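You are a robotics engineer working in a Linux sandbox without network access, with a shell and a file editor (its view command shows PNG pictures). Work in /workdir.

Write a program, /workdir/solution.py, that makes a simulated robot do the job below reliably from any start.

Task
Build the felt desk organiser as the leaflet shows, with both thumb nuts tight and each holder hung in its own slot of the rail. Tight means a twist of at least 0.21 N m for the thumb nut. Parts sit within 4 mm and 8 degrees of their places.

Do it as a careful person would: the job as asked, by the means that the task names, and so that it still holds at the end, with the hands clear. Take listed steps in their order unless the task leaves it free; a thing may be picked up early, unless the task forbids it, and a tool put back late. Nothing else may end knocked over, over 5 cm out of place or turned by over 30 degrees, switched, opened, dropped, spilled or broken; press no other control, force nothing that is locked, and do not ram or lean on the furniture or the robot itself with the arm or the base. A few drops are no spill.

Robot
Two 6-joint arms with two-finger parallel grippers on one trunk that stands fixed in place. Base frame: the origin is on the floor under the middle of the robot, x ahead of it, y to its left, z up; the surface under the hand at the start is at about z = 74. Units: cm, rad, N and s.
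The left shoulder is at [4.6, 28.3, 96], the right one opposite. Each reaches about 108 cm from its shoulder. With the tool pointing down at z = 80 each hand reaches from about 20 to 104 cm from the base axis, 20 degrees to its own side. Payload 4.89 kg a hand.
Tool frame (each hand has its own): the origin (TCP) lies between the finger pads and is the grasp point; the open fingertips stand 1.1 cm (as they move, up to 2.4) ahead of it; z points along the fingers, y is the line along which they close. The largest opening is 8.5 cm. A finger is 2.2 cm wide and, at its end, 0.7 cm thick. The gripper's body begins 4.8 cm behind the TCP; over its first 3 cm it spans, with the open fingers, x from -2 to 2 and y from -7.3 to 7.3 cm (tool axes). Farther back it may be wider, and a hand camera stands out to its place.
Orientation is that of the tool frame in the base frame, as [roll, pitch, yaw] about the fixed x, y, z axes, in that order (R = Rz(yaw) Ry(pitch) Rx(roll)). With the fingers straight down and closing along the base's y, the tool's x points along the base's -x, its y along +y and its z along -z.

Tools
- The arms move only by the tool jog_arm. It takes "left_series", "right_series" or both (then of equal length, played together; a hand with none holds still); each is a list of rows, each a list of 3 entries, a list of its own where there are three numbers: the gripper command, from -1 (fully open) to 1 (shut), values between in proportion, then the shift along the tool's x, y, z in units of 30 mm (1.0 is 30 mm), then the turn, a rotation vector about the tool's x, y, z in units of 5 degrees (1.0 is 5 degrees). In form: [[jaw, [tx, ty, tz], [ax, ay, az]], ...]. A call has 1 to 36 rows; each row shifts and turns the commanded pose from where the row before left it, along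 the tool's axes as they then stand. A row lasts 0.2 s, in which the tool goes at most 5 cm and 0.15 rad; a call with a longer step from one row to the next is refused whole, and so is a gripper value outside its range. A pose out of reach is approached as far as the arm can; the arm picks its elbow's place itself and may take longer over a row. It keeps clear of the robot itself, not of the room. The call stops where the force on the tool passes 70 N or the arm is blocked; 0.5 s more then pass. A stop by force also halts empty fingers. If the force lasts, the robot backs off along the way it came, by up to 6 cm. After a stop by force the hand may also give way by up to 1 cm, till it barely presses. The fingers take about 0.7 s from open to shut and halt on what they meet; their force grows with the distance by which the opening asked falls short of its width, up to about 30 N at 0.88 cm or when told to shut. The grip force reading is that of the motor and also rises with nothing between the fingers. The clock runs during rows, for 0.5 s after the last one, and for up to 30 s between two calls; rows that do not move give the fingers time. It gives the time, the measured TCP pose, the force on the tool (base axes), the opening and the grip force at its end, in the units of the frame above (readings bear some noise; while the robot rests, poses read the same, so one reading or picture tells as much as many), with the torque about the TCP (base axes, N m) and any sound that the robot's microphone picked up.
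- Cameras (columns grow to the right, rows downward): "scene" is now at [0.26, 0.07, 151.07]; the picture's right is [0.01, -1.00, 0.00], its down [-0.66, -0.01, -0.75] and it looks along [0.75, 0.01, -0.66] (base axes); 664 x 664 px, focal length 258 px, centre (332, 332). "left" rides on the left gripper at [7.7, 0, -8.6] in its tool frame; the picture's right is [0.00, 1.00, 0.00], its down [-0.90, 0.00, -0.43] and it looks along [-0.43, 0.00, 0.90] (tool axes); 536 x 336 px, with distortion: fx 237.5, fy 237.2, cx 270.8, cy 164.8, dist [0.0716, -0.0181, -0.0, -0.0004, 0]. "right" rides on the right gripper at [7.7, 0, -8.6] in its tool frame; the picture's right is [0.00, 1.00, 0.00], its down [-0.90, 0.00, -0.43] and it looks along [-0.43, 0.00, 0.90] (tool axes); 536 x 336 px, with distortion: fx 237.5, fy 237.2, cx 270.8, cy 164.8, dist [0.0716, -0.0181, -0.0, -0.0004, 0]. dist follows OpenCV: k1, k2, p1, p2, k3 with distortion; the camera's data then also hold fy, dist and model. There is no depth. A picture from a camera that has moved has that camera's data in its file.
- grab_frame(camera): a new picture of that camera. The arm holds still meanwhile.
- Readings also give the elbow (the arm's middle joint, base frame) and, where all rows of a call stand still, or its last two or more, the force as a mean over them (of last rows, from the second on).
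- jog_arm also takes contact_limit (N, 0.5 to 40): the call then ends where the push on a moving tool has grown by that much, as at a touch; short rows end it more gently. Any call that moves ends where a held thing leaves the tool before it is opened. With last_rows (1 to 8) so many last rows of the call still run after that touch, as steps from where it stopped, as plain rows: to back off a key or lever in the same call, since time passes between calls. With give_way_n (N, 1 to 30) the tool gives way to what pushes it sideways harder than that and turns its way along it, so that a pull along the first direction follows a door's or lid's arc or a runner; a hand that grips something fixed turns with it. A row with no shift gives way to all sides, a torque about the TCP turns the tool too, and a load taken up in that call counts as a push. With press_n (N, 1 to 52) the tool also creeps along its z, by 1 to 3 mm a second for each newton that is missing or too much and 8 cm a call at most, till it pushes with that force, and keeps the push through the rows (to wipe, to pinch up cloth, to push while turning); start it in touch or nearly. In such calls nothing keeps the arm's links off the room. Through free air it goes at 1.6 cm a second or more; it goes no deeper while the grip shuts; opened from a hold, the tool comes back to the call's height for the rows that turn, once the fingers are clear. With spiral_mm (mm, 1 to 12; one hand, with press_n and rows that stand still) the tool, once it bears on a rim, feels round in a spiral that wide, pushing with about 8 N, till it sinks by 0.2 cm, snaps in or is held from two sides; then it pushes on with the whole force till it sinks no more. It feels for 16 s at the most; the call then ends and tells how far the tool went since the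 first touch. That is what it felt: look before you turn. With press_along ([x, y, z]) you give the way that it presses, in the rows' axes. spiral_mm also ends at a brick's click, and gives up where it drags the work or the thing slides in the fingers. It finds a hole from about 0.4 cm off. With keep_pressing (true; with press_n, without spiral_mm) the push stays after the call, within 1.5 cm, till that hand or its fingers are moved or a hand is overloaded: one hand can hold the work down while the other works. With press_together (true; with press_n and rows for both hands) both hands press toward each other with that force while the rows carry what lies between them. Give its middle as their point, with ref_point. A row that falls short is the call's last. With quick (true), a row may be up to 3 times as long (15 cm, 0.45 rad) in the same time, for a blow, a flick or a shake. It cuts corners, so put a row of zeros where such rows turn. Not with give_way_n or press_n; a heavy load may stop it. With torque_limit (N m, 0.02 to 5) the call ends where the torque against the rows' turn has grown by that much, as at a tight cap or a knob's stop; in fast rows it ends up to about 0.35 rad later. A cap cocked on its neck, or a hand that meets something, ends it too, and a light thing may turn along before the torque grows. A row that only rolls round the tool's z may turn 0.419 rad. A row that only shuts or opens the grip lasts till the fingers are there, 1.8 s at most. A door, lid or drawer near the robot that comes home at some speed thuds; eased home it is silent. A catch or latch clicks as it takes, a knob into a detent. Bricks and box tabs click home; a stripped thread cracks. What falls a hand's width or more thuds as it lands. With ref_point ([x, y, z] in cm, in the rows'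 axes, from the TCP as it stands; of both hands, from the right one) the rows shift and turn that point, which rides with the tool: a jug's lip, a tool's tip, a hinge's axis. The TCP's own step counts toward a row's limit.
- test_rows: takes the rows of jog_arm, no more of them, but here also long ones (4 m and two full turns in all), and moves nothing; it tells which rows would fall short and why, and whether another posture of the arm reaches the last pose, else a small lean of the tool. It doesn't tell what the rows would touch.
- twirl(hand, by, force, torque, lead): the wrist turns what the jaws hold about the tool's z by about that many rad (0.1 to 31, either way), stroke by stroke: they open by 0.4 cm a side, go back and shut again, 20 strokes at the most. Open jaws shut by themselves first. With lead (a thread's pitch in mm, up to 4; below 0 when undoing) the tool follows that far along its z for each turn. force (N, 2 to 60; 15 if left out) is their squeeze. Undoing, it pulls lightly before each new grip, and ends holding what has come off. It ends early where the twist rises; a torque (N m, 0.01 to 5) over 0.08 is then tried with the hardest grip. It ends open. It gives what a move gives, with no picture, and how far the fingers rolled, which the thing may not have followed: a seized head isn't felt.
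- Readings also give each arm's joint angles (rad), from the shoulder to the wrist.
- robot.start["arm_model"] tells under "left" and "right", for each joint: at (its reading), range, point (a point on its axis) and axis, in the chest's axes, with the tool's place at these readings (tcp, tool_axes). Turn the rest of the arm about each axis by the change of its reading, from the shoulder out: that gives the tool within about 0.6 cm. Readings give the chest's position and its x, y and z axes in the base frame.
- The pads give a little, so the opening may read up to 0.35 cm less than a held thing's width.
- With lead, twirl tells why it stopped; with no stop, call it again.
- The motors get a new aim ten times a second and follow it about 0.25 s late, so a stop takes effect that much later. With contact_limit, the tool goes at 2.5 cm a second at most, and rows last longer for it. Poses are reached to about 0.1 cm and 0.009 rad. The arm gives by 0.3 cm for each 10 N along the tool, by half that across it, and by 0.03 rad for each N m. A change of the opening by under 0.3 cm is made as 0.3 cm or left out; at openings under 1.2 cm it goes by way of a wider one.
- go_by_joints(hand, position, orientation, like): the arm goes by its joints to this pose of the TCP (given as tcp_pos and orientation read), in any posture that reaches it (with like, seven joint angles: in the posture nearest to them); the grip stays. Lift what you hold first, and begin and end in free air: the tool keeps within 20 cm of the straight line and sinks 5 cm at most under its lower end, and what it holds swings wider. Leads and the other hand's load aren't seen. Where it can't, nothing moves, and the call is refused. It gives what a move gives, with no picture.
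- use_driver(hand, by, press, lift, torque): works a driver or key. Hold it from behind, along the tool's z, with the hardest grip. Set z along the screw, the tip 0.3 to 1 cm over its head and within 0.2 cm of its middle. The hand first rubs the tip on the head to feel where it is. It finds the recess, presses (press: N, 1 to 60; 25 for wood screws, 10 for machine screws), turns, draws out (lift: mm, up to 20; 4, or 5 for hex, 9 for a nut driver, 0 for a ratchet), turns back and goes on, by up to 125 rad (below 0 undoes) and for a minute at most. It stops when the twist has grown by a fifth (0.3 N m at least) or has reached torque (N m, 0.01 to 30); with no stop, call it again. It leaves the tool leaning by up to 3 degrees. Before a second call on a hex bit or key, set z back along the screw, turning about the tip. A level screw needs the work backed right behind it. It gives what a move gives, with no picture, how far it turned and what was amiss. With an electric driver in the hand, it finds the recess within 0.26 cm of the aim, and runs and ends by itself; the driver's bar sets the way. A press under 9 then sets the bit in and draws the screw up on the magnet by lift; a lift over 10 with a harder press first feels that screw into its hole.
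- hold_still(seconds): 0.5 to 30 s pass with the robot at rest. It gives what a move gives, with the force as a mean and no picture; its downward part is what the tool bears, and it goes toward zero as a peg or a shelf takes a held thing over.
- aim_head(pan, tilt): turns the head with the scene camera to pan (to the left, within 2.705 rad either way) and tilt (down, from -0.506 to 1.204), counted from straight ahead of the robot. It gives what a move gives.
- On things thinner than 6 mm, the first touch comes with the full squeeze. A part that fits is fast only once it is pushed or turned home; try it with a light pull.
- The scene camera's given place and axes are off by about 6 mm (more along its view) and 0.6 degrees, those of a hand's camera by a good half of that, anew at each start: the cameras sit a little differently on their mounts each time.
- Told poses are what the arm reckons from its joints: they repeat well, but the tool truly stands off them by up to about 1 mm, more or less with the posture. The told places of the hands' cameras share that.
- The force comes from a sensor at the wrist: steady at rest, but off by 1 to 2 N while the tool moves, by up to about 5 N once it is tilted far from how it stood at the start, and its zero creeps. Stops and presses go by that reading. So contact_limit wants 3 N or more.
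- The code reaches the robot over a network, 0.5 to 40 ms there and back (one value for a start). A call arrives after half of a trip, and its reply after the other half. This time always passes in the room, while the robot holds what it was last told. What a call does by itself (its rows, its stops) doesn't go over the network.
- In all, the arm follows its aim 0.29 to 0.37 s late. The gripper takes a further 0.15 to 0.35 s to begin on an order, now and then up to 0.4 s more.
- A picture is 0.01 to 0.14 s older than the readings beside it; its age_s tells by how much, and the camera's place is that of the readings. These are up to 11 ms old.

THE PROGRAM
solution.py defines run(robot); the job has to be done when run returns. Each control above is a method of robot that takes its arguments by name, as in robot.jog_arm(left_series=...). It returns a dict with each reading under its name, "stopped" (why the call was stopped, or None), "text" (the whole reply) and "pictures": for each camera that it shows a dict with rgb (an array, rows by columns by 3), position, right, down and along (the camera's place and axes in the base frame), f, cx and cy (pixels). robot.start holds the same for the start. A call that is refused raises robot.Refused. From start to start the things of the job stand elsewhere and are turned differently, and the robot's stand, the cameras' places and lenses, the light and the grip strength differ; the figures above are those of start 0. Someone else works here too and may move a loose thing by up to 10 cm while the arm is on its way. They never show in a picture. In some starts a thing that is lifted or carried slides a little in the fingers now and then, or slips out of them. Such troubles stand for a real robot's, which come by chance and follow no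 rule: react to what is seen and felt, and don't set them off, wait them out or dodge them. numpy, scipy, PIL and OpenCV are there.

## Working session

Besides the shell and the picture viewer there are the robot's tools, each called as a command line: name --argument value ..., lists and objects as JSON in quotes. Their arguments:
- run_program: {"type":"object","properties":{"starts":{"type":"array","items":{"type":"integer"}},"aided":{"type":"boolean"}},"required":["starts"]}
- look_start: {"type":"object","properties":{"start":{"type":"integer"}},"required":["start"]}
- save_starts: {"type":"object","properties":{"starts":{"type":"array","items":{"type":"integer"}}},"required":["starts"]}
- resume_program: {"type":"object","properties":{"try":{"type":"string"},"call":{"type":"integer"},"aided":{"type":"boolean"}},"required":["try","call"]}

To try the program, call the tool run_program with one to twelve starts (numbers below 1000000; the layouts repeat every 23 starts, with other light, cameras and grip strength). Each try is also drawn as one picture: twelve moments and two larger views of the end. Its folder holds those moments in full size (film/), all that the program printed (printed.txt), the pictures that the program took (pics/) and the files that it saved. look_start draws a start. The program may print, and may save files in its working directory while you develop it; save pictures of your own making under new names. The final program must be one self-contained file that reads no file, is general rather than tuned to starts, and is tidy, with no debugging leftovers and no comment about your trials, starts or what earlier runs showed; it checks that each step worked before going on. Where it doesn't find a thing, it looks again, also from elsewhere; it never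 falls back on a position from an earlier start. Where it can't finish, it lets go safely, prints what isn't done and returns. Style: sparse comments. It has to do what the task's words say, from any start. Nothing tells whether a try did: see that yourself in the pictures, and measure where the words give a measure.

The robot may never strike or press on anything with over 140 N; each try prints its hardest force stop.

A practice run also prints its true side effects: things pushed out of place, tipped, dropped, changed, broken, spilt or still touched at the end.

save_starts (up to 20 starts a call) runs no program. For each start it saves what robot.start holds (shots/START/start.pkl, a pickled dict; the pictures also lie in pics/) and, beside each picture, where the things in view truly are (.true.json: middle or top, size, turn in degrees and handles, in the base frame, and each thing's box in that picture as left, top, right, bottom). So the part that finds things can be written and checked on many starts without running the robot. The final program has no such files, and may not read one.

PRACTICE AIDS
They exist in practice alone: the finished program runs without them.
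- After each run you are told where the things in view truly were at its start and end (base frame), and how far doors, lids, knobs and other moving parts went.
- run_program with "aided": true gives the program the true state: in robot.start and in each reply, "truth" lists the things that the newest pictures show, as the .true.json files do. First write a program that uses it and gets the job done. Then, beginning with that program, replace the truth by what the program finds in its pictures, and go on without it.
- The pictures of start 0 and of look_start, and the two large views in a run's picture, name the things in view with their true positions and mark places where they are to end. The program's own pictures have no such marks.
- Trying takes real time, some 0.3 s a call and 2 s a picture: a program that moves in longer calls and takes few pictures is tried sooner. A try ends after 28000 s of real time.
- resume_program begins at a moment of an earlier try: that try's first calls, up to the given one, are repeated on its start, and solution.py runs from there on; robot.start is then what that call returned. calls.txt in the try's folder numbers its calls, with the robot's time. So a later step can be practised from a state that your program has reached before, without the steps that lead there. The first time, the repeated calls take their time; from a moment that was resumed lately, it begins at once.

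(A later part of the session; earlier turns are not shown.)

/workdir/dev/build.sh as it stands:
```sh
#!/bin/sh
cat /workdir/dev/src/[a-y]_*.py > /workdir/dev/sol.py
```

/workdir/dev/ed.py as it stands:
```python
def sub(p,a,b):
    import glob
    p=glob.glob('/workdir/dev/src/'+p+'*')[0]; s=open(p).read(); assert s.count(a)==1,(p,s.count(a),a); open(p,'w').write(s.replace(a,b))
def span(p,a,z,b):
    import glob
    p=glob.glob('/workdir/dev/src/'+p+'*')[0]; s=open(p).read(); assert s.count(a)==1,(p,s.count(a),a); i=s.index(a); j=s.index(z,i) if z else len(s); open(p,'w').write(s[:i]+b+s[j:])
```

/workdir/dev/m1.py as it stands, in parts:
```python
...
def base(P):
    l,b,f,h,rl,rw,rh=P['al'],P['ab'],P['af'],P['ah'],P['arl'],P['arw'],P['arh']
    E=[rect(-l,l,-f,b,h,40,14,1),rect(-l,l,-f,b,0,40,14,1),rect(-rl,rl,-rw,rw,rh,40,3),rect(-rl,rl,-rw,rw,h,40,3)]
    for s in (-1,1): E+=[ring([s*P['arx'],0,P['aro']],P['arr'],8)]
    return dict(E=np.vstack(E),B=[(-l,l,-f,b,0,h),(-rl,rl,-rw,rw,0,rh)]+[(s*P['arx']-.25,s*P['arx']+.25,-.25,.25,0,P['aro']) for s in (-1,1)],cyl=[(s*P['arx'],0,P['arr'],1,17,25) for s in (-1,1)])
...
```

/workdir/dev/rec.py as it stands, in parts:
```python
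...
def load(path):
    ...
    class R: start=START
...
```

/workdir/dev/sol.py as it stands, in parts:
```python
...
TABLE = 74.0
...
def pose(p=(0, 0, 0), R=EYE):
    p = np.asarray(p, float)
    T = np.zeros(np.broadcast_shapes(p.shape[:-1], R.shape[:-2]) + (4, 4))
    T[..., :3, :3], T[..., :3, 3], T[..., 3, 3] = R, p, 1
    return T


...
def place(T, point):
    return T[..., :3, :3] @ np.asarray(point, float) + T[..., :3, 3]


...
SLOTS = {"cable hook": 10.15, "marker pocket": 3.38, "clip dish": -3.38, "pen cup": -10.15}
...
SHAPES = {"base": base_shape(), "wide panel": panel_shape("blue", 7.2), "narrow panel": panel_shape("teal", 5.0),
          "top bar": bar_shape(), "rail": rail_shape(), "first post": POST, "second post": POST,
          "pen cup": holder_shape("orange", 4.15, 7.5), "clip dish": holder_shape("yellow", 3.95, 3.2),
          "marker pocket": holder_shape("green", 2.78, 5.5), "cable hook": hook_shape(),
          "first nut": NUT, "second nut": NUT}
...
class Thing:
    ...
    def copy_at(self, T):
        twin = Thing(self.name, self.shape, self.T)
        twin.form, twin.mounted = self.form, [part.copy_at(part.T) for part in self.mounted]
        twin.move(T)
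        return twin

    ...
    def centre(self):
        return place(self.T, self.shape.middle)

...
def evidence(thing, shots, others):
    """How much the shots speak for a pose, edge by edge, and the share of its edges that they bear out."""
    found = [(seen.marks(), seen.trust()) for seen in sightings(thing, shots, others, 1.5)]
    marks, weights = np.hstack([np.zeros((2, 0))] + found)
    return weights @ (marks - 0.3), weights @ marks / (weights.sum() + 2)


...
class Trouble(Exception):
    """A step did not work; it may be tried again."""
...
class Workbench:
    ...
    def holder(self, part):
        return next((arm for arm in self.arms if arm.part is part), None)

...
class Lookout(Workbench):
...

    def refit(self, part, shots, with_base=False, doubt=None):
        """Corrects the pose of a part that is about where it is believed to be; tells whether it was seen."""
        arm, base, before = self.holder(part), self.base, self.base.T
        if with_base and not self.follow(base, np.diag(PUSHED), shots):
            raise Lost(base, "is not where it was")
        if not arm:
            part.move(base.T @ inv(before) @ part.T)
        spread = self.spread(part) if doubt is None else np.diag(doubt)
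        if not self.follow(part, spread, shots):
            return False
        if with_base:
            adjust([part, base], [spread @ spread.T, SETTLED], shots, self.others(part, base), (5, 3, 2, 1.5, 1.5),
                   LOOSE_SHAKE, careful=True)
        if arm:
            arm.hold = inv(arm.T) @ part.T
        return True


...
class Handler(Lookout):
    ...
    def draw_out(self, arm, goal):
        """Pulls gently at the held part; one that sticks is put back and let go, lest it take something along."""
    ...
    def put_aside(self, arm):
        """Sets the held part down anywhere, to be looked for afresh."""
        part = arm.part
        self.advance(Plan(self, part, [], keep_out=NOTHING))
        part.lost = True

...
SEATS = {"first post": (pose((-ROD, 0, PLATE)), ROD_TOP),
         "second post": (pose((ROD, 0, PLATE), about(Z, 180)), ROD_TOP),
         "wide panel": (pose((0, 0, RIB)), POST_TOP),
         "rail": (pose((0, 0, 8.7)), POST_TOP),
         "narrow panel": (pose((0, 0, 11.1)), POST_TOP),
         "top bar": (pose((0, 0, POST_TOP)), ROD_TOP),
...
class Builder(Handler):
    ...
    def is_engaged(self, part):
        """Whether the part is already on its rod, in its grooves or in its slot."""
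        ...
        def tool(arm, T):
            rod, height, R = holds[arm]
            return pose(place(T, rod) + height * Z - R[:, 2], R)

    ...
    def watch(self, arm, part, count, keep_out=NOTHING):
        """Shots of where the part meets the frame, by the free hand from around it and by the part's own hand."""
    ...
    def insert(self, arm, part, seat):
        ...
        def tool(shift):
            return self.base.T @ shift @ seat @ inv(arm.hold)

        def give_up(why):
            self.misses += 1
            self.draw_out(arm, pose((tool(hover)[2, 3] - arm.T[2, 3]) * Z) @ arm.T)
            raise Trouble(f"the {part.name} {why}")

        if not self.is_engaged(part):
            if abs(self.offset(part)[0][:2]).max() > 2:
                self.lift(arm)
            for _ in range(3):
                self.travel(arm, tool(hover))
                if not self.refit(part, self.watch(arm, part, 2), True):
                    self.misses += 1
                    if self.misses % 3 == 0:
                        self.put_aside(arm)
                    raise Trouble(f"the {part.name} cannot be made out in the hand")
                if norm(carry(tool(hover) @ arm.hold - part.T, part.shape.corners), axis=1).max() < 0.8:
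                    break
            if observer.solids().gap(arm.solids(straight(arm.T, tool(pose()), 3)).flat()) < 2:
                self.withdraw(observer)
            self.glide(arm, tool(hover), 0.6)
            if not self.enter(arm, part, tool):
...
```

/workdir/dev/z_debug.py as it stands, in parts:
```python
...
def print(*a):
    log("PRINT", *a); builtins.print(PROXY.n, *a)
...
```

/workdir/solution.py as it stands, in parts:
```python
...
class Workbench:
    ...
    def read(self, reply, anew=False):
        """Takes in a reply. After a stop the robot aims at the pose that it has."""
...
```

```bash
cd /workdir/dev; export OMP_NUM_THREADS=1 OPENBLAS_NUM_THREADS=1; python - <<'E'
from ed import *
sub('e_','''    def refit(self, part, shots, with_base=False, doubt=None):
''','''    def find_ends(self, part, shots):
        """A long part's sides look alike all along. Tells whether its ends show it far from where it is believed."""
        shifts, others = np.arange(-11, 11.05, 0.125), self.others(part)
        poses = part.T @ pose(np.outer(shifts, EYE[np.ptp(part.shape.corners, axis=0).argmax()]))
        close = abs(shifts) < 0.7
        best = np.argmax([evidence(part.copy_at(T), shots, others)[0] for T in poses] + 2 * close)
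        if not close[best]:
            part.T = poses[best]
        return not close[best]

    def refit(self, part, shots, with_base=False, doubt=None):
''')
sub('g_','''                if not self.refit(part, self.watch(arm, part, 2), True):
                    self.misses += 1
''','''                shots = self.watch(arm, part, 2)
                seen = self.refit(part, shots, True)
                if part.shape.radius > 7 and self.find_ends(part, shots):
                    seen = self.refit(part, shots, True)
                if not seen:
                    self.misses += 1
''')
sub('g_','''            self.draw_out(arm, pose((tool(hover)[2, 3] - arm.T[2, 3]) * Z) @ arm.T)
            raise Trouble(f"the {part.name} {why}")
''','''            self.draw_out(arm, pose((tool(hover)[2, 3] - arm.T[2, 3]) * Z) @ arm.T)
            if self.misses % 5 == 0:
                self.put_aside(arm)
            raise Trouble(f"the {part.name} {why}")
''')
E
sh build.sh; awk 'length>120' sol.py; python - <<'E'
from sol import *
print({n:round(s.radius,1) for n,s in SHAPES.items()})
E
cat > sweep2.py <<'E'
import sys,glob,time,re
from rec import *
rng=np.random.default_rng(0)
cases=[]
for r in sorted(glob.glob('../runs/03[569]_*')):
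    for l in open(r+'/log.txt'):
        m=re.match(r'# (\d+) refit (%s) n([3-9]) '%sys.argv[1],l)
        if m and 'base moved' in l: cases.append(f'{r[8:]}/refit_{int(m[1]):04d}.pkl')
print(len(cases))
ds=np.arange(-11,11.05,.125); t0=time.time(); R={}
for f in rng.permutation(cases):
    if time.time()-t0>int(sys.argv[2]): break
    s,part,shots,st=load(f); arm=s.holder(part)
    if not arm or s.is_engaged(part): continue
    axis=EYE[np.ptp(part.shape.corners,axis=0).argmax()]; T0,B0=part.T,s.base.T
    s.refit(part,shots,True); good=part.centre()
    e=np.array([evidence(part.copy_at(part.T@pose(d*axis)),shots,s.others(part))[0] for d in ds]); far=abs(ds)>=.7
    false=e[far].max()-e[~far].max()
    d=rng.choice((-1,1))*rng.uniform(2,9 if part.shape.radius>12 else 5); part.T,s.base.T=T0@pose(d*axis),B0
    seen=s.refit(part,shots,True); e1=norm(part.centre()-good)
    if s.find_ends(part,shots): seen=s.refit(part,shots,True)
    R.setdefault(part.name.split()[-1],[]).append((false,e1,norm(part.centre()-good),seen))
for n,v in R.items():
    v=np.array(v); print(n,len(v),'false gain',np.percentile(v[:,0],[10,50,90,97,100]).round(1),'ok before',(v[:,1]<.3).mean().round(2),'ok after',(v[:,2]<.3).mean().round(2),'wrong but seen',((v[:,2]>.3)&(v[:,3]>0)).mean().round(2))
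E
python sweep2.py 'first post|second post' 130; python sweep2.py 'wide panel|narrow panel|rail|top bar' 280
```

```text
{'base': np.float64(23.9), 'wide panel': np.float64(14.8), 'narrow panel': np.float64(14.6), 'top bar': np.float64(16.7), 'rail': np.float64(14.5), 'first post': np.float64(7.9), 'second post': np.float64(7.9), 'pen cup': np.float64(4.8), 'clip dish': np.float64(3.4), 'marker pocket': np.float64(3.8), 'cable hook': np.float64(3.7), 'first nut': np.float64(2.1), 'second nut': np.float64(2.1)}
51
post 51 false gain [-30.7 -22.5  -9.8  -6.8  -2.8] ok before 0.22 ok after 1.0 wrong but seen 0.0
96
bar 26 false gain [-20.9 -17.1 -13.4 -12.7 -12. ] ok before 0.08 ok after 0.96 wrong but seen 0.04
rail 23 false gain [-16.1 -13.5 -10.4  -9.   -8.5] ok before 0.0 ok after 0.91 wrong but seen 0.09
panel 47 false gain [-12.   -6.9  -3.6  -3.4  -2.5] ok before 0.04 ok after 1.0 wrong but seen 0.0
```

```bash
cd /workdir; cp dev/sol.py solution.py; cp dev/sol.py dev/final_042.py; rm -rf dev/src_0032; cp -r dev/src dev/src_0032; python -m py_compile solution.py; diff dev/final_041.py solution.py
```

```text
1539a1540,1549
>     def find_ends(self, part, shots):
>         """A long part's sides look alike all along. Tells whether its ends show it far from where it is believed."""
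>         shifts, others = np.arange(-11, 11.05, 0.125), self.others(part)
>         poses = part.T @ pose(np.outer(shifts, EYE[np.ptp(part.shape.corners, axis=0).argmax()]))
>         close = abs(shifts) < 0.7
>         best = np.argmax([evidence(part.copy_at(T), shots, others)[0] for T in poses] + 2 * close)
>         if not close[best]:
>             part.T = poses[best]
>         return not close[best]
> 
2178a2189,2190
>             if self.misses % 5 == 0:
>                 self.put_aside(arm)
2186c2198,2202
<                 if not self.refit(part, self.watch(arm, part, 2), True):
---
>                 shots = self.watch(arm, part, 2)
>                 seen = self.refit(part, shots, True)
>                 if part.shape.radius > 7 and self.find_ends(part, shots):
>                     seen = self.refit(part, shots, True)
>                 if not seen:
```

run_program --starts '[156,158,160,162,163,164,165,166,167,168,169,170]'

```text
start 156: the program ran to its end; ended at 1284 s after 561 calls; force stops 0; side effects: none; picture: runs/042_start156/film.png
truly, at the start (base frame, cm): organiser base middle [87.3, -10.5, 83.0], turned -94.0 degrees; grooved post middle [96.8, -36.7, 83.4], turned -54.0 degrees; grooved post middle [100.6, -42.0, 83.4], turned -54.0 degrees; wide felt panel middle [87.8, 24.1, 78.4], turned -3.0 degrees; narrow felt panel middle [87.6, 19.6, 77.3], turned -3.0 degrees; slotted rail middle [87.4, 14.7, 76.0], turned -3.0 degrees; top bar middle [82.0, 10.3, 74.5], turned 0.0 degrees; pen cup middle [65.0, -14.1, 77.7], turned -179.0 degrees; clip dish middle [68.7, -3.4, 75.6], turned -81.0 degrees; marker pocket middle [73.1, -14.7, 76.7], turned -10.0 degrees; cable hook middle [66.2, -38.0, 76.5], turned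 -104.0 degrees; thumb nut middle [74.2, -21.6, 74.8], turned 90.0 degrees; thumb nut middle [68.7, -21.0, 74.8], turned 134.0 degrees; slotted holder middle [87.6, 19.6, 75.1], turned -93.0 degrees
truly, at the end (base frame, cm): organiser base middle [81.6, -10.6, 83.0], turned -72.0 degrees; grooved post middle [88.0, -24.3, 82.5], turned 108.0 degrees; grooved post middle [78.5, 4.4, 82.5], turned -72.0 degrees; wide felt panel middle [83.3, -10.0, 79.0], turned -72.0 degrees; narrow felt panel middle [83.2, -10.0, 87.5], turned -72.0 degrees; slotted rail middle [82.9, -10.0, 83.7], turned -72.0 degrees; top bar middle [83.3, -10.0, 90.7], turned 108.0 degrees; pen cup middle [77.3, -1.3, 81.3], turned -72.0 degrees; clip dish middle [79.4, -7.8, 83.5], turned -72.0 degrees; marker pocket middle [82.2, -13.9, 82.4], turned -72.0 degrees; cable hook middle [84.1, -20.5, 82.6], turned -72.0 degrees; thumb nut middle [88.2, -24.7, 92.0], turned -137.0 degrees; thumb nut middle [78.4, 4.7, 92.0], turned 79.0 degrees
The organiser is built.

start 158: the program ran to its end; ended at 1398 s after 671 calls; force stops 0; side effects: none; picture: runs/042_start158/film.png
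truly, at the start (base frame, cm): organiser base middle [90.7, -6.6, 83.0], turned -96.0 degrees; grooved post middle [85.1, -33.1, 83.4], turned -51.0 degrees; grooved post middle [89.2, -38.1, 83.4], turned -51.0 degrees; wide felt panel middle [86.8, 30.4, 78.4], turned -1.0 degrees; narrow felt panel middle [86.7, 25.9, 77.3], turned -1.0 degrees; slotted rail middle [86.7, 21.0, 76.0], turned -1.0 degrees; top bar middle [83.6, 13.8, 74.5], turned 0.0 degrees; pen cup middle [71.4, -40.5, 77.7], turned 74.0 degrees; clip dish middle [77.8, 2.3, 75.6], turned -60.0 degrees; marker pocket middle [66.0, -2.9, 76.7], turned 86.0 degrees; cable hook middle [73.8, -20.1, 76.5], turned -179.0 degrees; thumb nut middle [66.2, -19.7, 74.8], turned -140.0 degrees; thumb nut middle [79.3, -13.7, 74.8], turned 37.0 degrees; slotted holder middle [86.7, 25.9, 75.1], turned -91.0 degrees
truly, at the end (base frame, cm): organiser base middle [75.0, -6.6, 83.0], turned -89.0 degrees; grooved post middle [76.6, 8.5, 82.5], turned -87.0 degrees; grooved post middle [77.0, -21.7, 82.5], turned 90.0 degrees; wide felt panel middle [76.8, -6.5, 79.0], turned 91.0 degrees; narrow felt panel middle [76.8, -6.6, 87.3], turned -89.0 degrees; slotted rail middle [76.4, -6.6, 83.6], turned -89.0 degrees; top bar middle [76.8, -6.5, 90.7], turned 91.0 degrees; pen cup middle [73.8, 3.4, 81.2], turned -89.0 degrees; clip dish middle [73.9, -3.3, 83.4], turned -89.0 degrees; marker pocket middle [74.6, -10.0, 82.3], turned -89.0 degrees; cable hook middle [74.4, -16.7, 82.5], turned -89.0 degrees; thumb nut middle [76.6, 8.9, 92.0], turned 107.0 degrees; thumb nut middle [77.0, -22.1, 92.0], turned 176.0 degrees
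the cable hook was not where the fingers came down
The organiser is built.

start 160: the program ran to its end; ended at 1435 s after 624 calls; force stops 0; side effects: none; picture: runs/042_start160/film.png
truly, at the start (base frame, cm): organiser base middle [94.5, -5.0, 83.0], turned -90.0 degrees; grooved post middle [86.0, -34.3, 83.4], turned -97.0 degrees; grooved post middle [85.3, -40.8, 83.4], turned -97.0 degrees; wide felt panel middle [90.5, 31.2, 78.4], turned -8.0 degrees; narrow felt panel middle [89.8, 26.8, 77.3], turned -8.0 degrees; slotted rail middle [89.2, 21.9, 76.0], turned -8.0 degrees; top bar middle [87.2, 15.9, 74.5], turned 1.0 degrees; pen cup middle [81.4, -17.3, 77.7], turned -31.0 degrees; clip dish middle [81.4, -6.0, 75.6], turned 159.0 degrees; marker pocket middle [77.5, 10.3, 76.7], turned 82.0 degrees; cable hook middle [72.2, -38.9, 76.5], turned 75.0 degrees; thumb nut middle [74.9, -9.8, 74.8], turned 113.0 degrees; thumb nut middle [75.5, -25.2, 74.8], turned 83.0 degrees; slotted holder middle [89.8, 26.8, 75.1], turned -98.0 degrees; peg holder middle [85.7, -37.4, 76.0], turned -97.0 degrees
truly, at the end (base frame, cm): organiser base middle [75.4, -5.0, 83.0], turned -91.0 degrees; grooved post middle [77.0, -20.1, 82.5], turned 89.0 degrees; grooved post middle [77.4, 10.0, 82.5], turned -91.0 degrees; wide felt panel middle [77.2, -5.0, 79.1], turned -91.0 degrees; narrow felt panel middle [77.2, -5.1, 87.6], turned 89.0 degrees; slotted rail middle [76.8, -5.0, 83.9], turned -91.0 degrees; top bar middle [77.2, -5.0, 90.7], turned 89.0 degrees; pen cup middle [74.5, 5.2, 81.5], turned -91.0 degrees; clip dish middle [74.3, -1.6, 83.6], turned -91.0 degrees; marker pocket middle [74.9, -8.3, 82.5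], turned -91.0 degrees; cable hook middle [74.5, -15.2, 82.8], turned -91.0 degrees; thumb nut middle [77.1, -20.5, 92.0], turned -17.0 degrees; thumb nut middle [77.4, 10.5, 92.0], turned -83.0 degrees
The organiser is built.

start 162: the program ran to its end; ended at 1765 s after 795 calls; force stops 0; side effects: none; picture: runs/042_start162/film.png
truly, at the start (base frame, cm): organiser base middle [92.2, -5.6, 83.0], turned 106.0 degrees; grooved post middle [91.6, -33.7, 83.4], turned -99.0 degrees; grooved post middle [90.5, -40.1, 83.4], turned -99.0 degrees; wide felt panel middle [85.4, 29.7, 78.4], turned 3.0 degrees; narrow felt panel middle [85.7, 25.2, 77.3], turned 3.0 degrees; slotted rail middle [86.0, 20.3, 76.0], turned 3.0 degrees; top bar middle [87.0, 15.3, 74.5], turned 0.0 degrees; pen cup middle [79.4, -35.2, 77.7], turned 104.0 degrees; clip dish middle [70.7, -3.0, 75.6], turned -39.0 degrees; marker pocket middle [78.3, -6.2, 76.7], turned -162.0 degrees; cable hook middle [77.0, -19.2, 76.5], turned 72.0 degrees; thumb nut middle [72.7, -41.3, 74.8], turned -24.0 degrees; thumb nut middle [77.2, -27.3, 74.8], turned -47.0 degrees; slotted holder middle [85.7, 25.2, 75.1], turned -87.0 degrees; peg holder middle [91.1, -36.7, 76.0], turned -99.0 degrees
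truly, at the end (base frame, cm): organiser base middle [73.5, -7.6, 83.0], turned 90.0 degrees; grooved post middle [71.6, 7.5, 82.5], turned -90.0 degrees; grooved post middle [71.7, -22.7, 82.5], turned 91.0 degrees; wide felt panel middle [71.6, -7.6, 79.0], turned 90.0 degrees; narrow felt panel middle [71.7, -7.5, 87.4], turned -90.0 degrees; slotted rail middle [72.0, -7.5, 83.6], turned 90.0 degrees; top bar middle [71.7, -7.6, 90.7], turned 90.0 degrees; pen cup middle [74.5, -17.6, 81.2], turned 90.0 degrees; clip dish middle [74.6, -10.8, 83.4], turned 90.0 degrees; marker pocket middle [73.9, -4.2, 82.3], turned 90.0 degrees; cable hook middle [74.2, 2.6, 82.5], turned 90.0 degrees; thumb nut middle [71.6, 7.9, 92.0], turned 153.0 degrees; thumb nut middle [71.7, -23.1, 92.0], turned 139.0 degrees
the second post slipped out of the right hand
the second post slipped out of the left hand
the second post lies another way round
the first nut slipped out of the right hand
the cable hook was not where the fingers came down
The organiser is built.

start 163: the program ran to its end; ended at 1504 s after 707 calls; force stops 0; side effects: none; picture: runs/042_start163/film.png
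truly, at the start (base frame, cm): organiser base middle [92.8, -13.9, 83.0], turned 84.0 degrees; grooved post middle [97.9, -38.7, 83.4], turned -84.0 degrees; grooved post middle [98.6, -45.2, 83.4], turned -84.0 degrees; wide felt panel middle [82.1, 23.6, 78.4], turned 0.0 degrees; narrow felt panel middle [82.1, 19.1, 77.3], turned 0.0 degrees; slotted rail middle [82.1, 14.2, 76.0], turned 0.0 degrees; top bar middle [81.4, 9.0, 74.5], turned -2.0 degrees; pen cup middle [78.4, -27.5, 77.7], turned 99.0 degrees; clip dish middle [68.6, -33.9, 75.6], turned -41.0 degrees; marker pocket middle [76.3, -14.0, 76.7], turned -173.0 degrees; cable hook middle [77.5, -35.6, 76.5], turned -4.0 degrees; thumb nut middle [69.3, -44.6, 74.8], turned -7.0 degrees; thumb nut middle [76.7, -45.0, 74.8], turned 33.0 degrees; slotted holder middle [82.1, 19.1, 75.1], turned -90.0 degrees
truly, at the end (base frame, cm): organiser base middle [73.4, -11.9, 83.0], turned 89.0 degrees; grooved post middle [71.9, 3.3, 82.5], turned -91.0 degrees; grooved post middle [71.3, -26.9, 82.5], turned 89.0 degrees; wide felt panel middle [71.6, -11.8, 79.0], turned -91.0 degrees; narrow felt panel middle [71.6, -11.8, 87.4], turned 89.0 degrees; slotted rail middle [72.0, -11.9, 83.7], turned 89.0 degrees; top bar middle [71.6, -11.8, 90.7], turned 89.0 degrees; pen cup middle [74.2, -22.1, 81.3], turned 89.0 degrees; clip dish middle [74.4, -15.3, 83.5], turned 89.0 degrees; marker pocket middle [73.9, -8.6, 82.4], turned 89.0 degrees; cable hook middle [74.3, -1.8, 82.6], turned 89.0 degrees; thumb nut middle [71.9, 3.6, 92.0], turned 167.0 degrees; thumb nut middle [71.3, -27.4, 92.0], turned 152.0 degrees
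the marker pocket slipped out of the right hand
The organiser is built.

start 164: the program ran to its end; ended at 1381 s after 652 calls; force stops 0; side effects: none; picture: runs/042_start164/film.png
truly, at the start (base frame, cm): organiser base middle [87.5, -2.3, 83.0], turned -89.0 degrees; grooved post middle [95.3, -28.1, 83.4], turned -89.0 degrees; grooved post middle [95.4, -34.6, 83.4], turned -89.0 degrees; wide felt panel middle [90.4, 35.6, 78.4], turned 0.0 degrees; narrow felt panel middle [90.3, 31.1, 77.3], turned 0.0 degrees; slotted rail middle [102.0, 26.2, 75.8], turned 0.0 degrees; top bar middle [84.6, 21.3, 74.5], turned 0.0 degrees; pen cup middle [77.2, 6.2, 77.7], turned -9.0 degrees; clip dish middle [65.5, 6.2, 75.6], turned -74.0 degrees; marker pocket middle [75.1, -15.1, 76.7], turned 52.0 degrees; cable hook middle [74.7, -8.0, 76.5], turned -88.0 degrees; thumb nut middle [68.6, -24.1, 74.8], turned -177.0 degrees; thumb nut middle [91.9, -42.6, 74.8], turned -5.0 degrees; slotted holder middle [90.3, 31.1, 75.1], turned -90.0 degrees
truly, at the end (base frame, cm): organiser base middle [76.0, -2.3, 83.0], turned -88.0 degrees; grooved post middle [77.2, 12.9, 82.5], turned -89.0 degrees; grooved post middle [78.3, -17.3, 82.5], turned 91.0 degrees; wide felt panel middle [77.8, -2.2, 79.0], turned -88.0 degrees; narrow felt panel middle [77.8, -2.2, 87.4], turned -88.0 degrees; slotted rail middle [77.4, -2.1, 83.6], turned -88.0 degrees; top bar middle [77.8, -2.1, 90.7], turned 92.0 degrees; pen cup middle [74.5, 7.9, 81.3], turned -88.0 degrees; clip dish middle [74.8, 1.1, 83.4], turned -88.0 degrees; marker pocket middle [75.7, -5.7, 82.3], turned -88.0 degrees; cable hook middle [75.6, -12.4, 82.5], turned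 -88.0 degrees; thumb nut middle [77.2, 13.3, 92.0], turned 93.0 degrees; thumb nut middle [78.4, -17.7, 92.0], turned 27.0 degrees
the cable hook was not where the fingers came down
The organiser is built.

start 165: the program ran to its end; ended at 1407 s after 635 calls; force stops 0; side effects: none; picture: runs/042_start165/film.png
truly, at the start (base frame, cm): organiser base middle [95.5, -5.5, 83.0], turned -78.0 degrees; grooved post middle [91.2, -31.0, 83.4], turned -78.0 degrees; grooved post middle [92.6, -37.3, 83.4], turned -78.0 degrees; wide felt panel middle [87.8, 31.3, 78.4], turned -1.0 degrees; narrow felt panel middle [87.7, 26.8, 77.3], turned -1.0 degrees; slotted rail middle [87.6, 21.9, 76.0], turned -1.0 degrees; top bar middle [87.6, 16.1, 74.5], turned -1.0 degrees; pen cup middle [74.8, -5.4, 77.7], turned -114.0 degrees; clip dish middle [79.8, 9.3, 75.6], turned -45.0 degrees; marker pocket middle [72.8, 8.8, 76.7], turned -91.0 degrees; cable hook middle [82.6, -8.7, 76.5], turned -167.0 degrees; thumb nut middle [80.9, -40.1, 74.8], turned -32.0 degrees; thumb nut middle [75.5, -25.0, 74.8], turned 4.0 degrees; slotted holder middle [87.7, 26.8, 75.1], turned -91.0 degrees
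truly, at the end (base frame, cm): organiser base middle [76.0, -3.4, 83.0], turned -90.0 degrees; grooved post middle [77.7, -18.5, 82.5], turned 91.0 degrees; grooved post middle [77.8, 11.6, 82.5], turned -89.0 degrees; wide felt panel middle [77.8, -3.4, 79.0], turned 90.0 degrees; narrow felt panel middle [77.7, -3.5, 87.3], turned 90.0 degrees; slotted rail middle [77.4, -3.5, 83.6], turned -90.0 degrees; top bar middle [77.7, -3.4, 90.7], turned -90.0 degrees; pen cup middle [75.0, 6.7, 81.2], turned -90.0 degrees; clip dish middle [74.9, 0.0, 83.4], turned -90.0 degrees; marker pocket middle [75.5, -6.8, 82.3], turned -90.0 degrees; cable hook middle [75.1, -13.6, 82.5], turned -90.0 degrees; thumb nut middle [77.7, -19.0, 92.0], turned -2.0 degrees; thumb nut middle [77.9, 12.0, 92.0], turned -144.0 degrees
The organiser is built.

start 166: the program ran to its end; ended at 1414 s after 611 calls; force stops 0; side effects: none; picture: runs/042_start166/film.png
truly, at the start (base frame, cm): organiser base middle [80.9, -12.9, 83.0], turned -78.0 degrees; grooved post middle [87.5, -35.4, 83.4], turned -90.0 degrees; grooved post middle [87.5, -41.9, 83.4], turned -90.0 degrees; wide felt panel middle [84.2, 26.5, 78.4], turned 8.0 degrees; narrow felt panel middle [84.8, 22.1, 77.3], turned 8.0 degrees; slotted rail middle [85.5, 17.2, 76.0], turned 8.0 degrees; top bar middle [82.9, 9.1, 74.5], turned -3.0 degrees; pen cup middle [99.2, -24.8, 77.7], turned -174.0 degrees; clip dish middle [66.1, -21.1, 75.6], turned 35.0 degrees; marker pocket middle [96.4, -15.1, 76.7], turned -127.0 degrees; cable hook middle [72.8, -37.1, 76.5], turned 146.0 degrees; thumb nut middle [78.4, -39.3, 74.8], turned 10.0 degrees; thumb nut middle [82.9, -51.2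, 74.8], turned 171.0 degrees; slotted holder middle [84.8, 22.1, 75.1], turned -82.0 degrees
truly, at the end (base frame, cm): organiser base middle [69.6, -13.1, 83.0], turned -90.0 degrees; grooved post middle [71.5, -28.2, 82.5], turned 90.0 degrees; grooved post middle [71.3, 2.0, 82.5], turned -90.0 degrees; wide felt panel middle [71.4, -13.2, 79.0], turned 90.0 degrees; narrow felt panel middle [71.4, -13.2, 87.3], turned -90.0 degrees; slotted rail middle [71.0, -13.1, 83.6], turned -90.0 degrees; top bar middle [71.3, -13.0, 90.7], turned -90.0 degrees; pen cup middle [68.5, -3.1, 81.2], turned -90.0 degrees; clip dish middle [68.5, -9.8, 83.3], turned -90.0 degrees; marker pocket middle [69.2, -16.6, 82.2], turned -90.0 degrees; cable hook middle [68.9, -23.3, 82.5], turned -90.0 degrees; thumb nut middle [71.5, -28.6, 92.0], turned -125.0 degrees; thumb nut middle [71.3, 2.4, 92.0], turned -34.0 degrees
The organiser is built.

start 167: the program ran to its end; ended at 1538 s after 694 calls; force stops 0; side effects: none; picture: runs/042_start167/film.png
truly, at the start (base frame, cm): organiser base middle [88.6, -0.7, 83.0], turned -86.0 degrees; grooved post middle [91.1, -27.8, 83.4], turned -85.0 degrees; grooved post middle [91.7, -34.3, 83.4], turned -85.0 degrees; wide felt panel middle [85.1, 35.6, 78.4], turned 8.0 degrees; narrow felt panel middle [85.8, 31.1, 77.3], turned 8.0 degrees; slotted rail middle [86.4, 26.3, 76.0], turned 8.0 degrees; top bar middle [82.0, 20.3, 74.5], turned 0.0 degrees; pen cup middle [70.4, -5.4, 77.7], turned 143.0 degrees; clip dish middle [70.5, 13.6, 75.6], turned 127.0 degrees; marker pocket middle [77.0, -25.4, 76.7], turned 91.0 degrees; cable hook middle [75.3, 2.8, 76.5], turned 28.0 degrees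; thumb nut middle [68.5, -17.2, 74.8], turned -8.0 degrees; thumb nut middle [77.9, -33.6, 74.8], turned -171.0 degrees; slotted holder middle [85.8, 31.1, 75.1], turned -82.0 degrees; spear finial middle [70.5, -64.5, 75.5], turned 180.0 degrees
truly, at the end (base frame, cm): organiser base middle [76.1, -2.6, 83.0], turned -86.0 degrees; grooved post middle [76.7, 12.6, 82.5], turned -86.0 degrees; grooved post middle [79.1, -17.5, 82.5], turned 95.0 degrees; wide felt panel middle [77.9, -2.6, 79.0], turned -86.0 degrees; narrow felt panel middle [77.9, -2.5, 87.4], turned 95.0 degrees; slotted rail middle [77.5, -2.5, 83.6], turned -85.0 degrees; top bar middle [77.9, -2.4, 90.7], turned -85.0 degrees; pen cup middle [74.3, 7.4, 81.2], turned -85.0 degrees; clip dish middle [74.8, 0.6, 83.4], turned -85.0 degrees; marker pocket middle [76.0, -6.0, 82.3], turned -85.0 degrees; cable hook middle [76.2, -12.8, 82.5], turned -85.0 degrees; thumb nut middle [76.7, 12.9, 92.0], turned -171.0 degrees; thumb nut middle [79.1, -18.0, 92.0], turned -96.0 degrees
the marker pocket slipped out of the right hand
The organiser is built.

start 168: the program ran to its end; ended at 1765 s after 628 calls; force stops 0; side effects: none; picture: runs/042_start168/film.png
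truly, at the start (base frame, cm): organiser base middle [88.8, -1.2, 83.0], turned -87.0 degrees; grooved post middle [83.3, -29.6, 83.4], turned -89.0 degrees; grooved post middle [83.4, -36.1, 83.4], turned -89.0 degrees; wide felt panel middle [88.4, 35.4, 78.4], turned 9.0 degrees; narrow felt panel middle [89.1, 31.0, 77.3], turned 9.0 degrees; slotted rail middle [91.3, 26.4, 76.0], turned 9.0 degrees; top bar middle [79.0, 20.1, 74.5], turned -1.0 degrees; pen cup middle [87.5, -47.4, 77.7], turned -90.0 degrees; clip dish middle [64.7, 13.2, 75.6], turned -23.0 degrees; marker pocket middle [73.7, -1.3, 76.7], turned -138.0 degrees; cable hook middle [98.4, -29.3, 76.5], turned -167.0 degrees; thumb nut middle [77.1, -37.2, 74.8], turned -88.0 degrees; thumb nut middle [69.6, -15.8, 74.8], turned 164.0 degrees; peg holder middle [83.4, -32.7, 76.0], turned -89.0 degrees; slotted holder middle [89.1, 31.0, 75.1], turned -81.0 degrees
truly, at the end (base frame, cm): organiser base middle [77.2, -1.2, 83.0], turned -87.0 degrees; grooved post middle [79.8, -16.2, 82.5], turned 93.0 degrees; grooved post middle [78.2, 14.0, 82.5], turned -87.0 degrees; wide felt panel middle [79.0, -1.0, 79.0], turned 93.0 degrees; narrow felt panel middle [79.0, -1.1, 87.4], turned 93.0 degrees; slotted rail middle [78.6, -1.0, 83.6], turned -87.0 degrees; top bar middle [79.0, -1.0, 90.7], turned 93.0 degrees; pen cup middle [75.6, 8.9, 81.2], turned -87.0 degrees; clip dish middle [75.9, 2.2, 83.4], turned -87.0 degrees; marker pocket middle [77.0, -4.5, 82.3], turned -87.0 degrees; cable hook middle [77.0, -11.4, 82.5], turned -87.0 degrees; thumb nut middle [79.8, -16.6, 92.0], turned -42.0 degrees; thumb nut middle [78.2, 14.4, 92.0], turned -88.0 degrees
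the first nut was not where the fingers came down
The organiser is built.

start 169: the program ran to its end; ended at 1372 s after 624 calls; force stops 0; side effects: none; picture: runs/042_start169/film.png
truly, at the start (base frame, cm): organiser base middle [95.2, -0.1, 83.0], turned -91.0 degrees; grooved post middle [87.8, -22.7, 83.4], turned -89.0 degrees; grooved post middle [88.0, -29.2, 83.4], turned -89.0 degrees; wide felt panel middle [79.3, 36.5, 78.4], turned -4.0 degrees; narrow felt panel middle [78.9, 32.1, 77.3], turned -4.0 degrees; slotted rail middle [78.6, 27.2, 76.0], turned -4.0 degrees; top bar middle [81.3, 21.8, 74.5], turned -1.0 degrees; pen cup middle [75.9, -3.4, 77.7], turned 63.0 degrees; clip dish middle [68.8, -18.1, 75.6], turned -89.0 degrees; marker pocket middle [78.1, -11.1, 76.7], turned 11.0 degrees; cable hook middle [82.2, 5.4, 76.5], turned 57.0 degrees; thumb nut middle [80.0, -23.6, 74.8], turned 94.0 degrees; thumb nut middle [76.4, -36.4, 74.8], turned -14.0 degrees; slotted holder middle [78.9, 32.1, 75.1], turned -94.0 degrees
truly, at the end (base frame, cm): organiser base middle [77.5, -0.1, 83.0], turned -88.0 degrees; grooved post middle [79.8, -15.2, 82.5], turned 92.0 degrees; grooved post middle [78.9, 15.0, 82.5], turned -88.0 degrees; wide felt panel middle [79.4, -0.2, 79.0], turned 92.0 degrees; narrow felt panel middle [79.3, -0.1, 87.3], turned -88.0 degrees; slotted rail middle [79.0, -0.2, 83.6], turned -88.0 degrees; top bar middle [79.4, -0.1, 90.7], turned 92.0 degrees; pen cup middle [76.2, 10.0, 81.2], turned -88.0 degrees; clip dish middle [76.3, 3.2, 83.4], turned -88.0 degrees; marker pocket middle [77.2, -3.5, 82.3], turned -88.0 degrees; cable hook middle [77.1, -10.3, 82.5],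 turned -88.0 degrees; thumb nut middle [78.8, 15.4, 92.0], turned 115.0 degrees; thumb nut middle [79.9, -15.5, 92.0], turned -127.0 degrees
The organiser is built.

start 170: the program ran to its end; ended at 1464 s after 650 calls; force stops 0; side effects: none; picture: runs/042_start170/film.png
truly, at the start (base frame, cm): organiser base middle [86.9, -6.1, 83.0], turned 76.0 degrees; grooved post middle [96.0, -34.5, 83.4], turned -69.0 degrees; grooved post middle [98.4, -40.5, 83.4], turned -69.0 degrees; wide felt panel middle [83.0, 30.2, 78.4], turned 4.0 degrees; narrow felt panel middle [83.3, 25.7, 77.3], turned 4.0 degrees; slotted rail middle [83.7, 20.8, 76.0], turned 4.0 degrees; top bar middle [87.1, 14.6, 74.5], turned 0.0 degrees; pen cup middle [100.9, -22.5, 77.7], turned -5.0 degrees; clip dish middle [70.4, -10.1, 75.6], turned 81.0 degrees; marker pocket middle [71.3, 3.9, 76.7], turned 3.0 degrees; cable hook middle [70.6, -29.2, 76.5], turned 71.0 degrees; thumb nut middle [76.1, -42.7, 74.8], turned -51.0 degrees; thumb nut middle [81.2, -32.7, 74.8], turned -144.0 degrees; slotted holder middle [83.3, 25.7, 75.1], turned -86.0 degrees; peg holder middle [97.1, -37.4, 76.0], turned -69.0 degrees
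truly, at the end (base frame, cm): organiser base middle [74.2, -8.1, 83.0], turned 88.0 degrees; grooved post middle [72.0, -23.1, 82.5], turned 89.0 degrees; grooved post middle [72.8, 7.1, 82.5], turned -92.0 degrees; wide felt panel middle [72.3, -7.9, 78.9], turned 88.0 degrees; narrow felt panel middle [72.4, -8.0, 87.3], turned -92.0 degrees; slotted rail middle [72.7, -8.0, 83.6], turned 88.0 degrees; top bar middle [72.4, -8.1, 90.7], turned -91.0 degrees; pen cup middle [74.9, -18.1, 81.2], turned 88.0 degrees; clip dish middle [75.2, -11.4, 83.3], turned 88.0 degrees; marker pocket middle [74.7, -4.7, 82.2], turned 88.0 degrees; cable hook middle [75.2, 2.0, 82.5], turned 88.0 degrees; thumb nut middle [72.8, 7.5, 92.0], turned -177.0 degrees; thumb nut middle [72.0, -23.5, 92.0], turned 124.0 degrees
the pen cup did not go down
The organiser is built.
```

View /workdir/runs/042_start170/film.png

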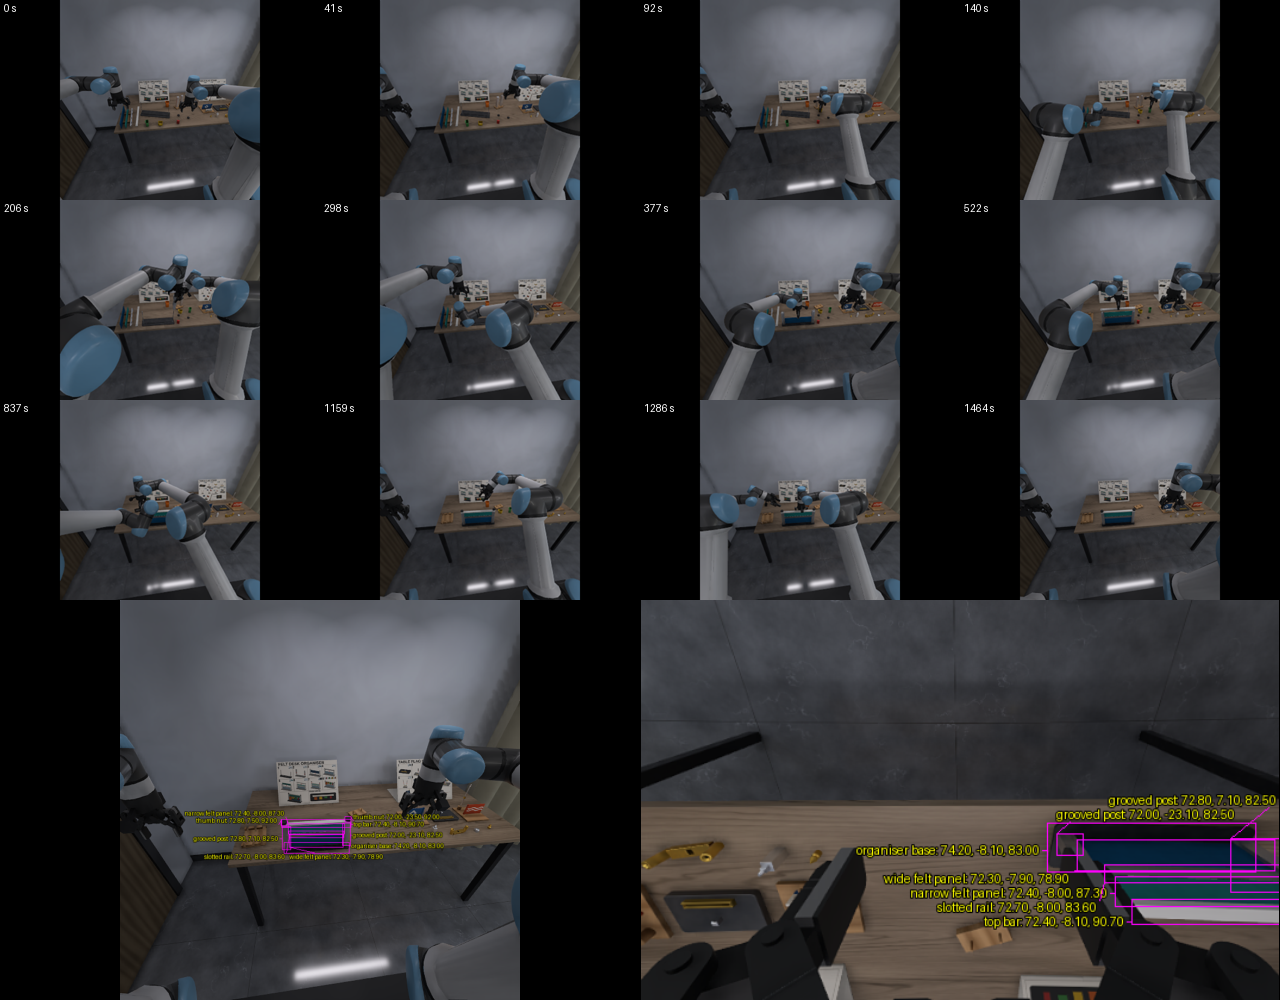

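```bash
cd /workdir; cmp solution.py runs/042_start170/solution.py && echo "identical to the file that ran"; sed -n 1,25p solution.py; echo ...; grep -n "#" solution.py; echo; grep -n -i "open(\|pickle\|debug\|truth\|imwrite\|print(\|start [0-9]\|earlier\|trial run" solution.py; awk 'length>120' solution.py | wc -l; python - <<'E'
import ast,re
src=open('/workdir/solution.py').read(); tree=ast.parse(src)
names=[n.name for n in ast.walk(tree) if isinstance(n,(ast.FunctionDef,ast.ClassDef))]
names+=[t.id for n in tree.body if isinstance(n,ast.Assign) for x in n.targets for t in ast.walk(x) if isinstance(t,ast.Name)]
names+=[a.asname or a.name for n in tree.body if isinstance(n,(ast.Import,ast.ImportFrom)) for a in n.names]
print('unused:',[n for n in set(names) if len(re.findall(r'\b'+re.escape(n)+r'\b',src))<2])
E
for r in runs/042_*; do echo -n "$(grep -c twirl $r/calls.txt) "; done
```

```text
identical to the file that ran
"""Builds the felt desk organiser. Lengths are in cm, poses are 4x4 matrices in the base frame."""
from contextlib import suppress
from functools import cached_property, partial
from itertools import islice, product

import cv2
import numpy as np
from numpy.linalg import inv, norm
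from scipy.linalg import block_diag
from scipy.spatial import ConvexHull
from scipy.spatial.transform import Rotation

TABLE = 74.0
X, Y, Z = EYE = np.eye(3)
DOWN = np.diag([-1.0, 1.0, -1.0])
RNG = np.random.default_rng(0)


# Geometry

def rot(vector):
    vector = np.asarray(vector, float)
    return Rotation.from_rotvec(vector.reshape(-1, 3)).as_matrix().reshape(vector.shape + (3,))


...
19:# Geometry
184:# Parts. An edge sample is a point, its tangent and, on a cylinder's outline, a signed radius.
462:# Seeing
1009:# Moving
1307:# Looking
1568:# Handling
1874:# Building. For each part in the leaflet's order: its place on the base, and the height at which it goes in.

2305:                print(trouble)
2359:        print(trouble)
2362:    print("Not done: " + ", ".join(missing) if missing else "The organiser is built.")
0
unused: ['run', '__getitem__', '__add__']
8 8 8 8 8 8 8 8 8 13 8 8 
```

```bash
cd /workdir; for r in runs/037_*; do if ! grep -q "is built" $r/printed.txt; then echo "== $r"; sort $r/printed.txt | uniq -c | cut -c1-150; fi; done; cat runs/042_*/printed.txt | sed 's/.*\(slipped\|was not where\|did not go\|lies another\|is built\).*/\1/' | sort | uniq -c; cd dev; python - <<'E'
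from sol import *
for n in ['rail','narrow panel',*SLOTS]: print(n, round(TABLE+place(SEATS[n][0],SHAPES[n].middle)[2],2))
E
```

```text
== runs/037_start115
      1 Not done: first post, second post, wide panel, rail, narrow panel, top bar, first nut, second nut, cable hook, marker pocket, clip dish, pen c
     10 the first post did not go in
      1 the second nut was not where the fingers came down
== runs/037_start119
      1 Not done: cable hook
      1 sliding the base: stopped in row 4 (right hand): the held thing left the tool; the commanded pose is now the measured one
      1 the cable hook slipped out of the right hand
      3 the cable hook was not found
      1 the first post slipped out of the right hand
      1 did not go
     12 is built
      1 lies another
      5 slipped
      4 was not where
rail 83.9
narrow panel 87.6
cable hook 82.88
marker pocket 82.63
clip dish 83.78
pen cup 81.63
```

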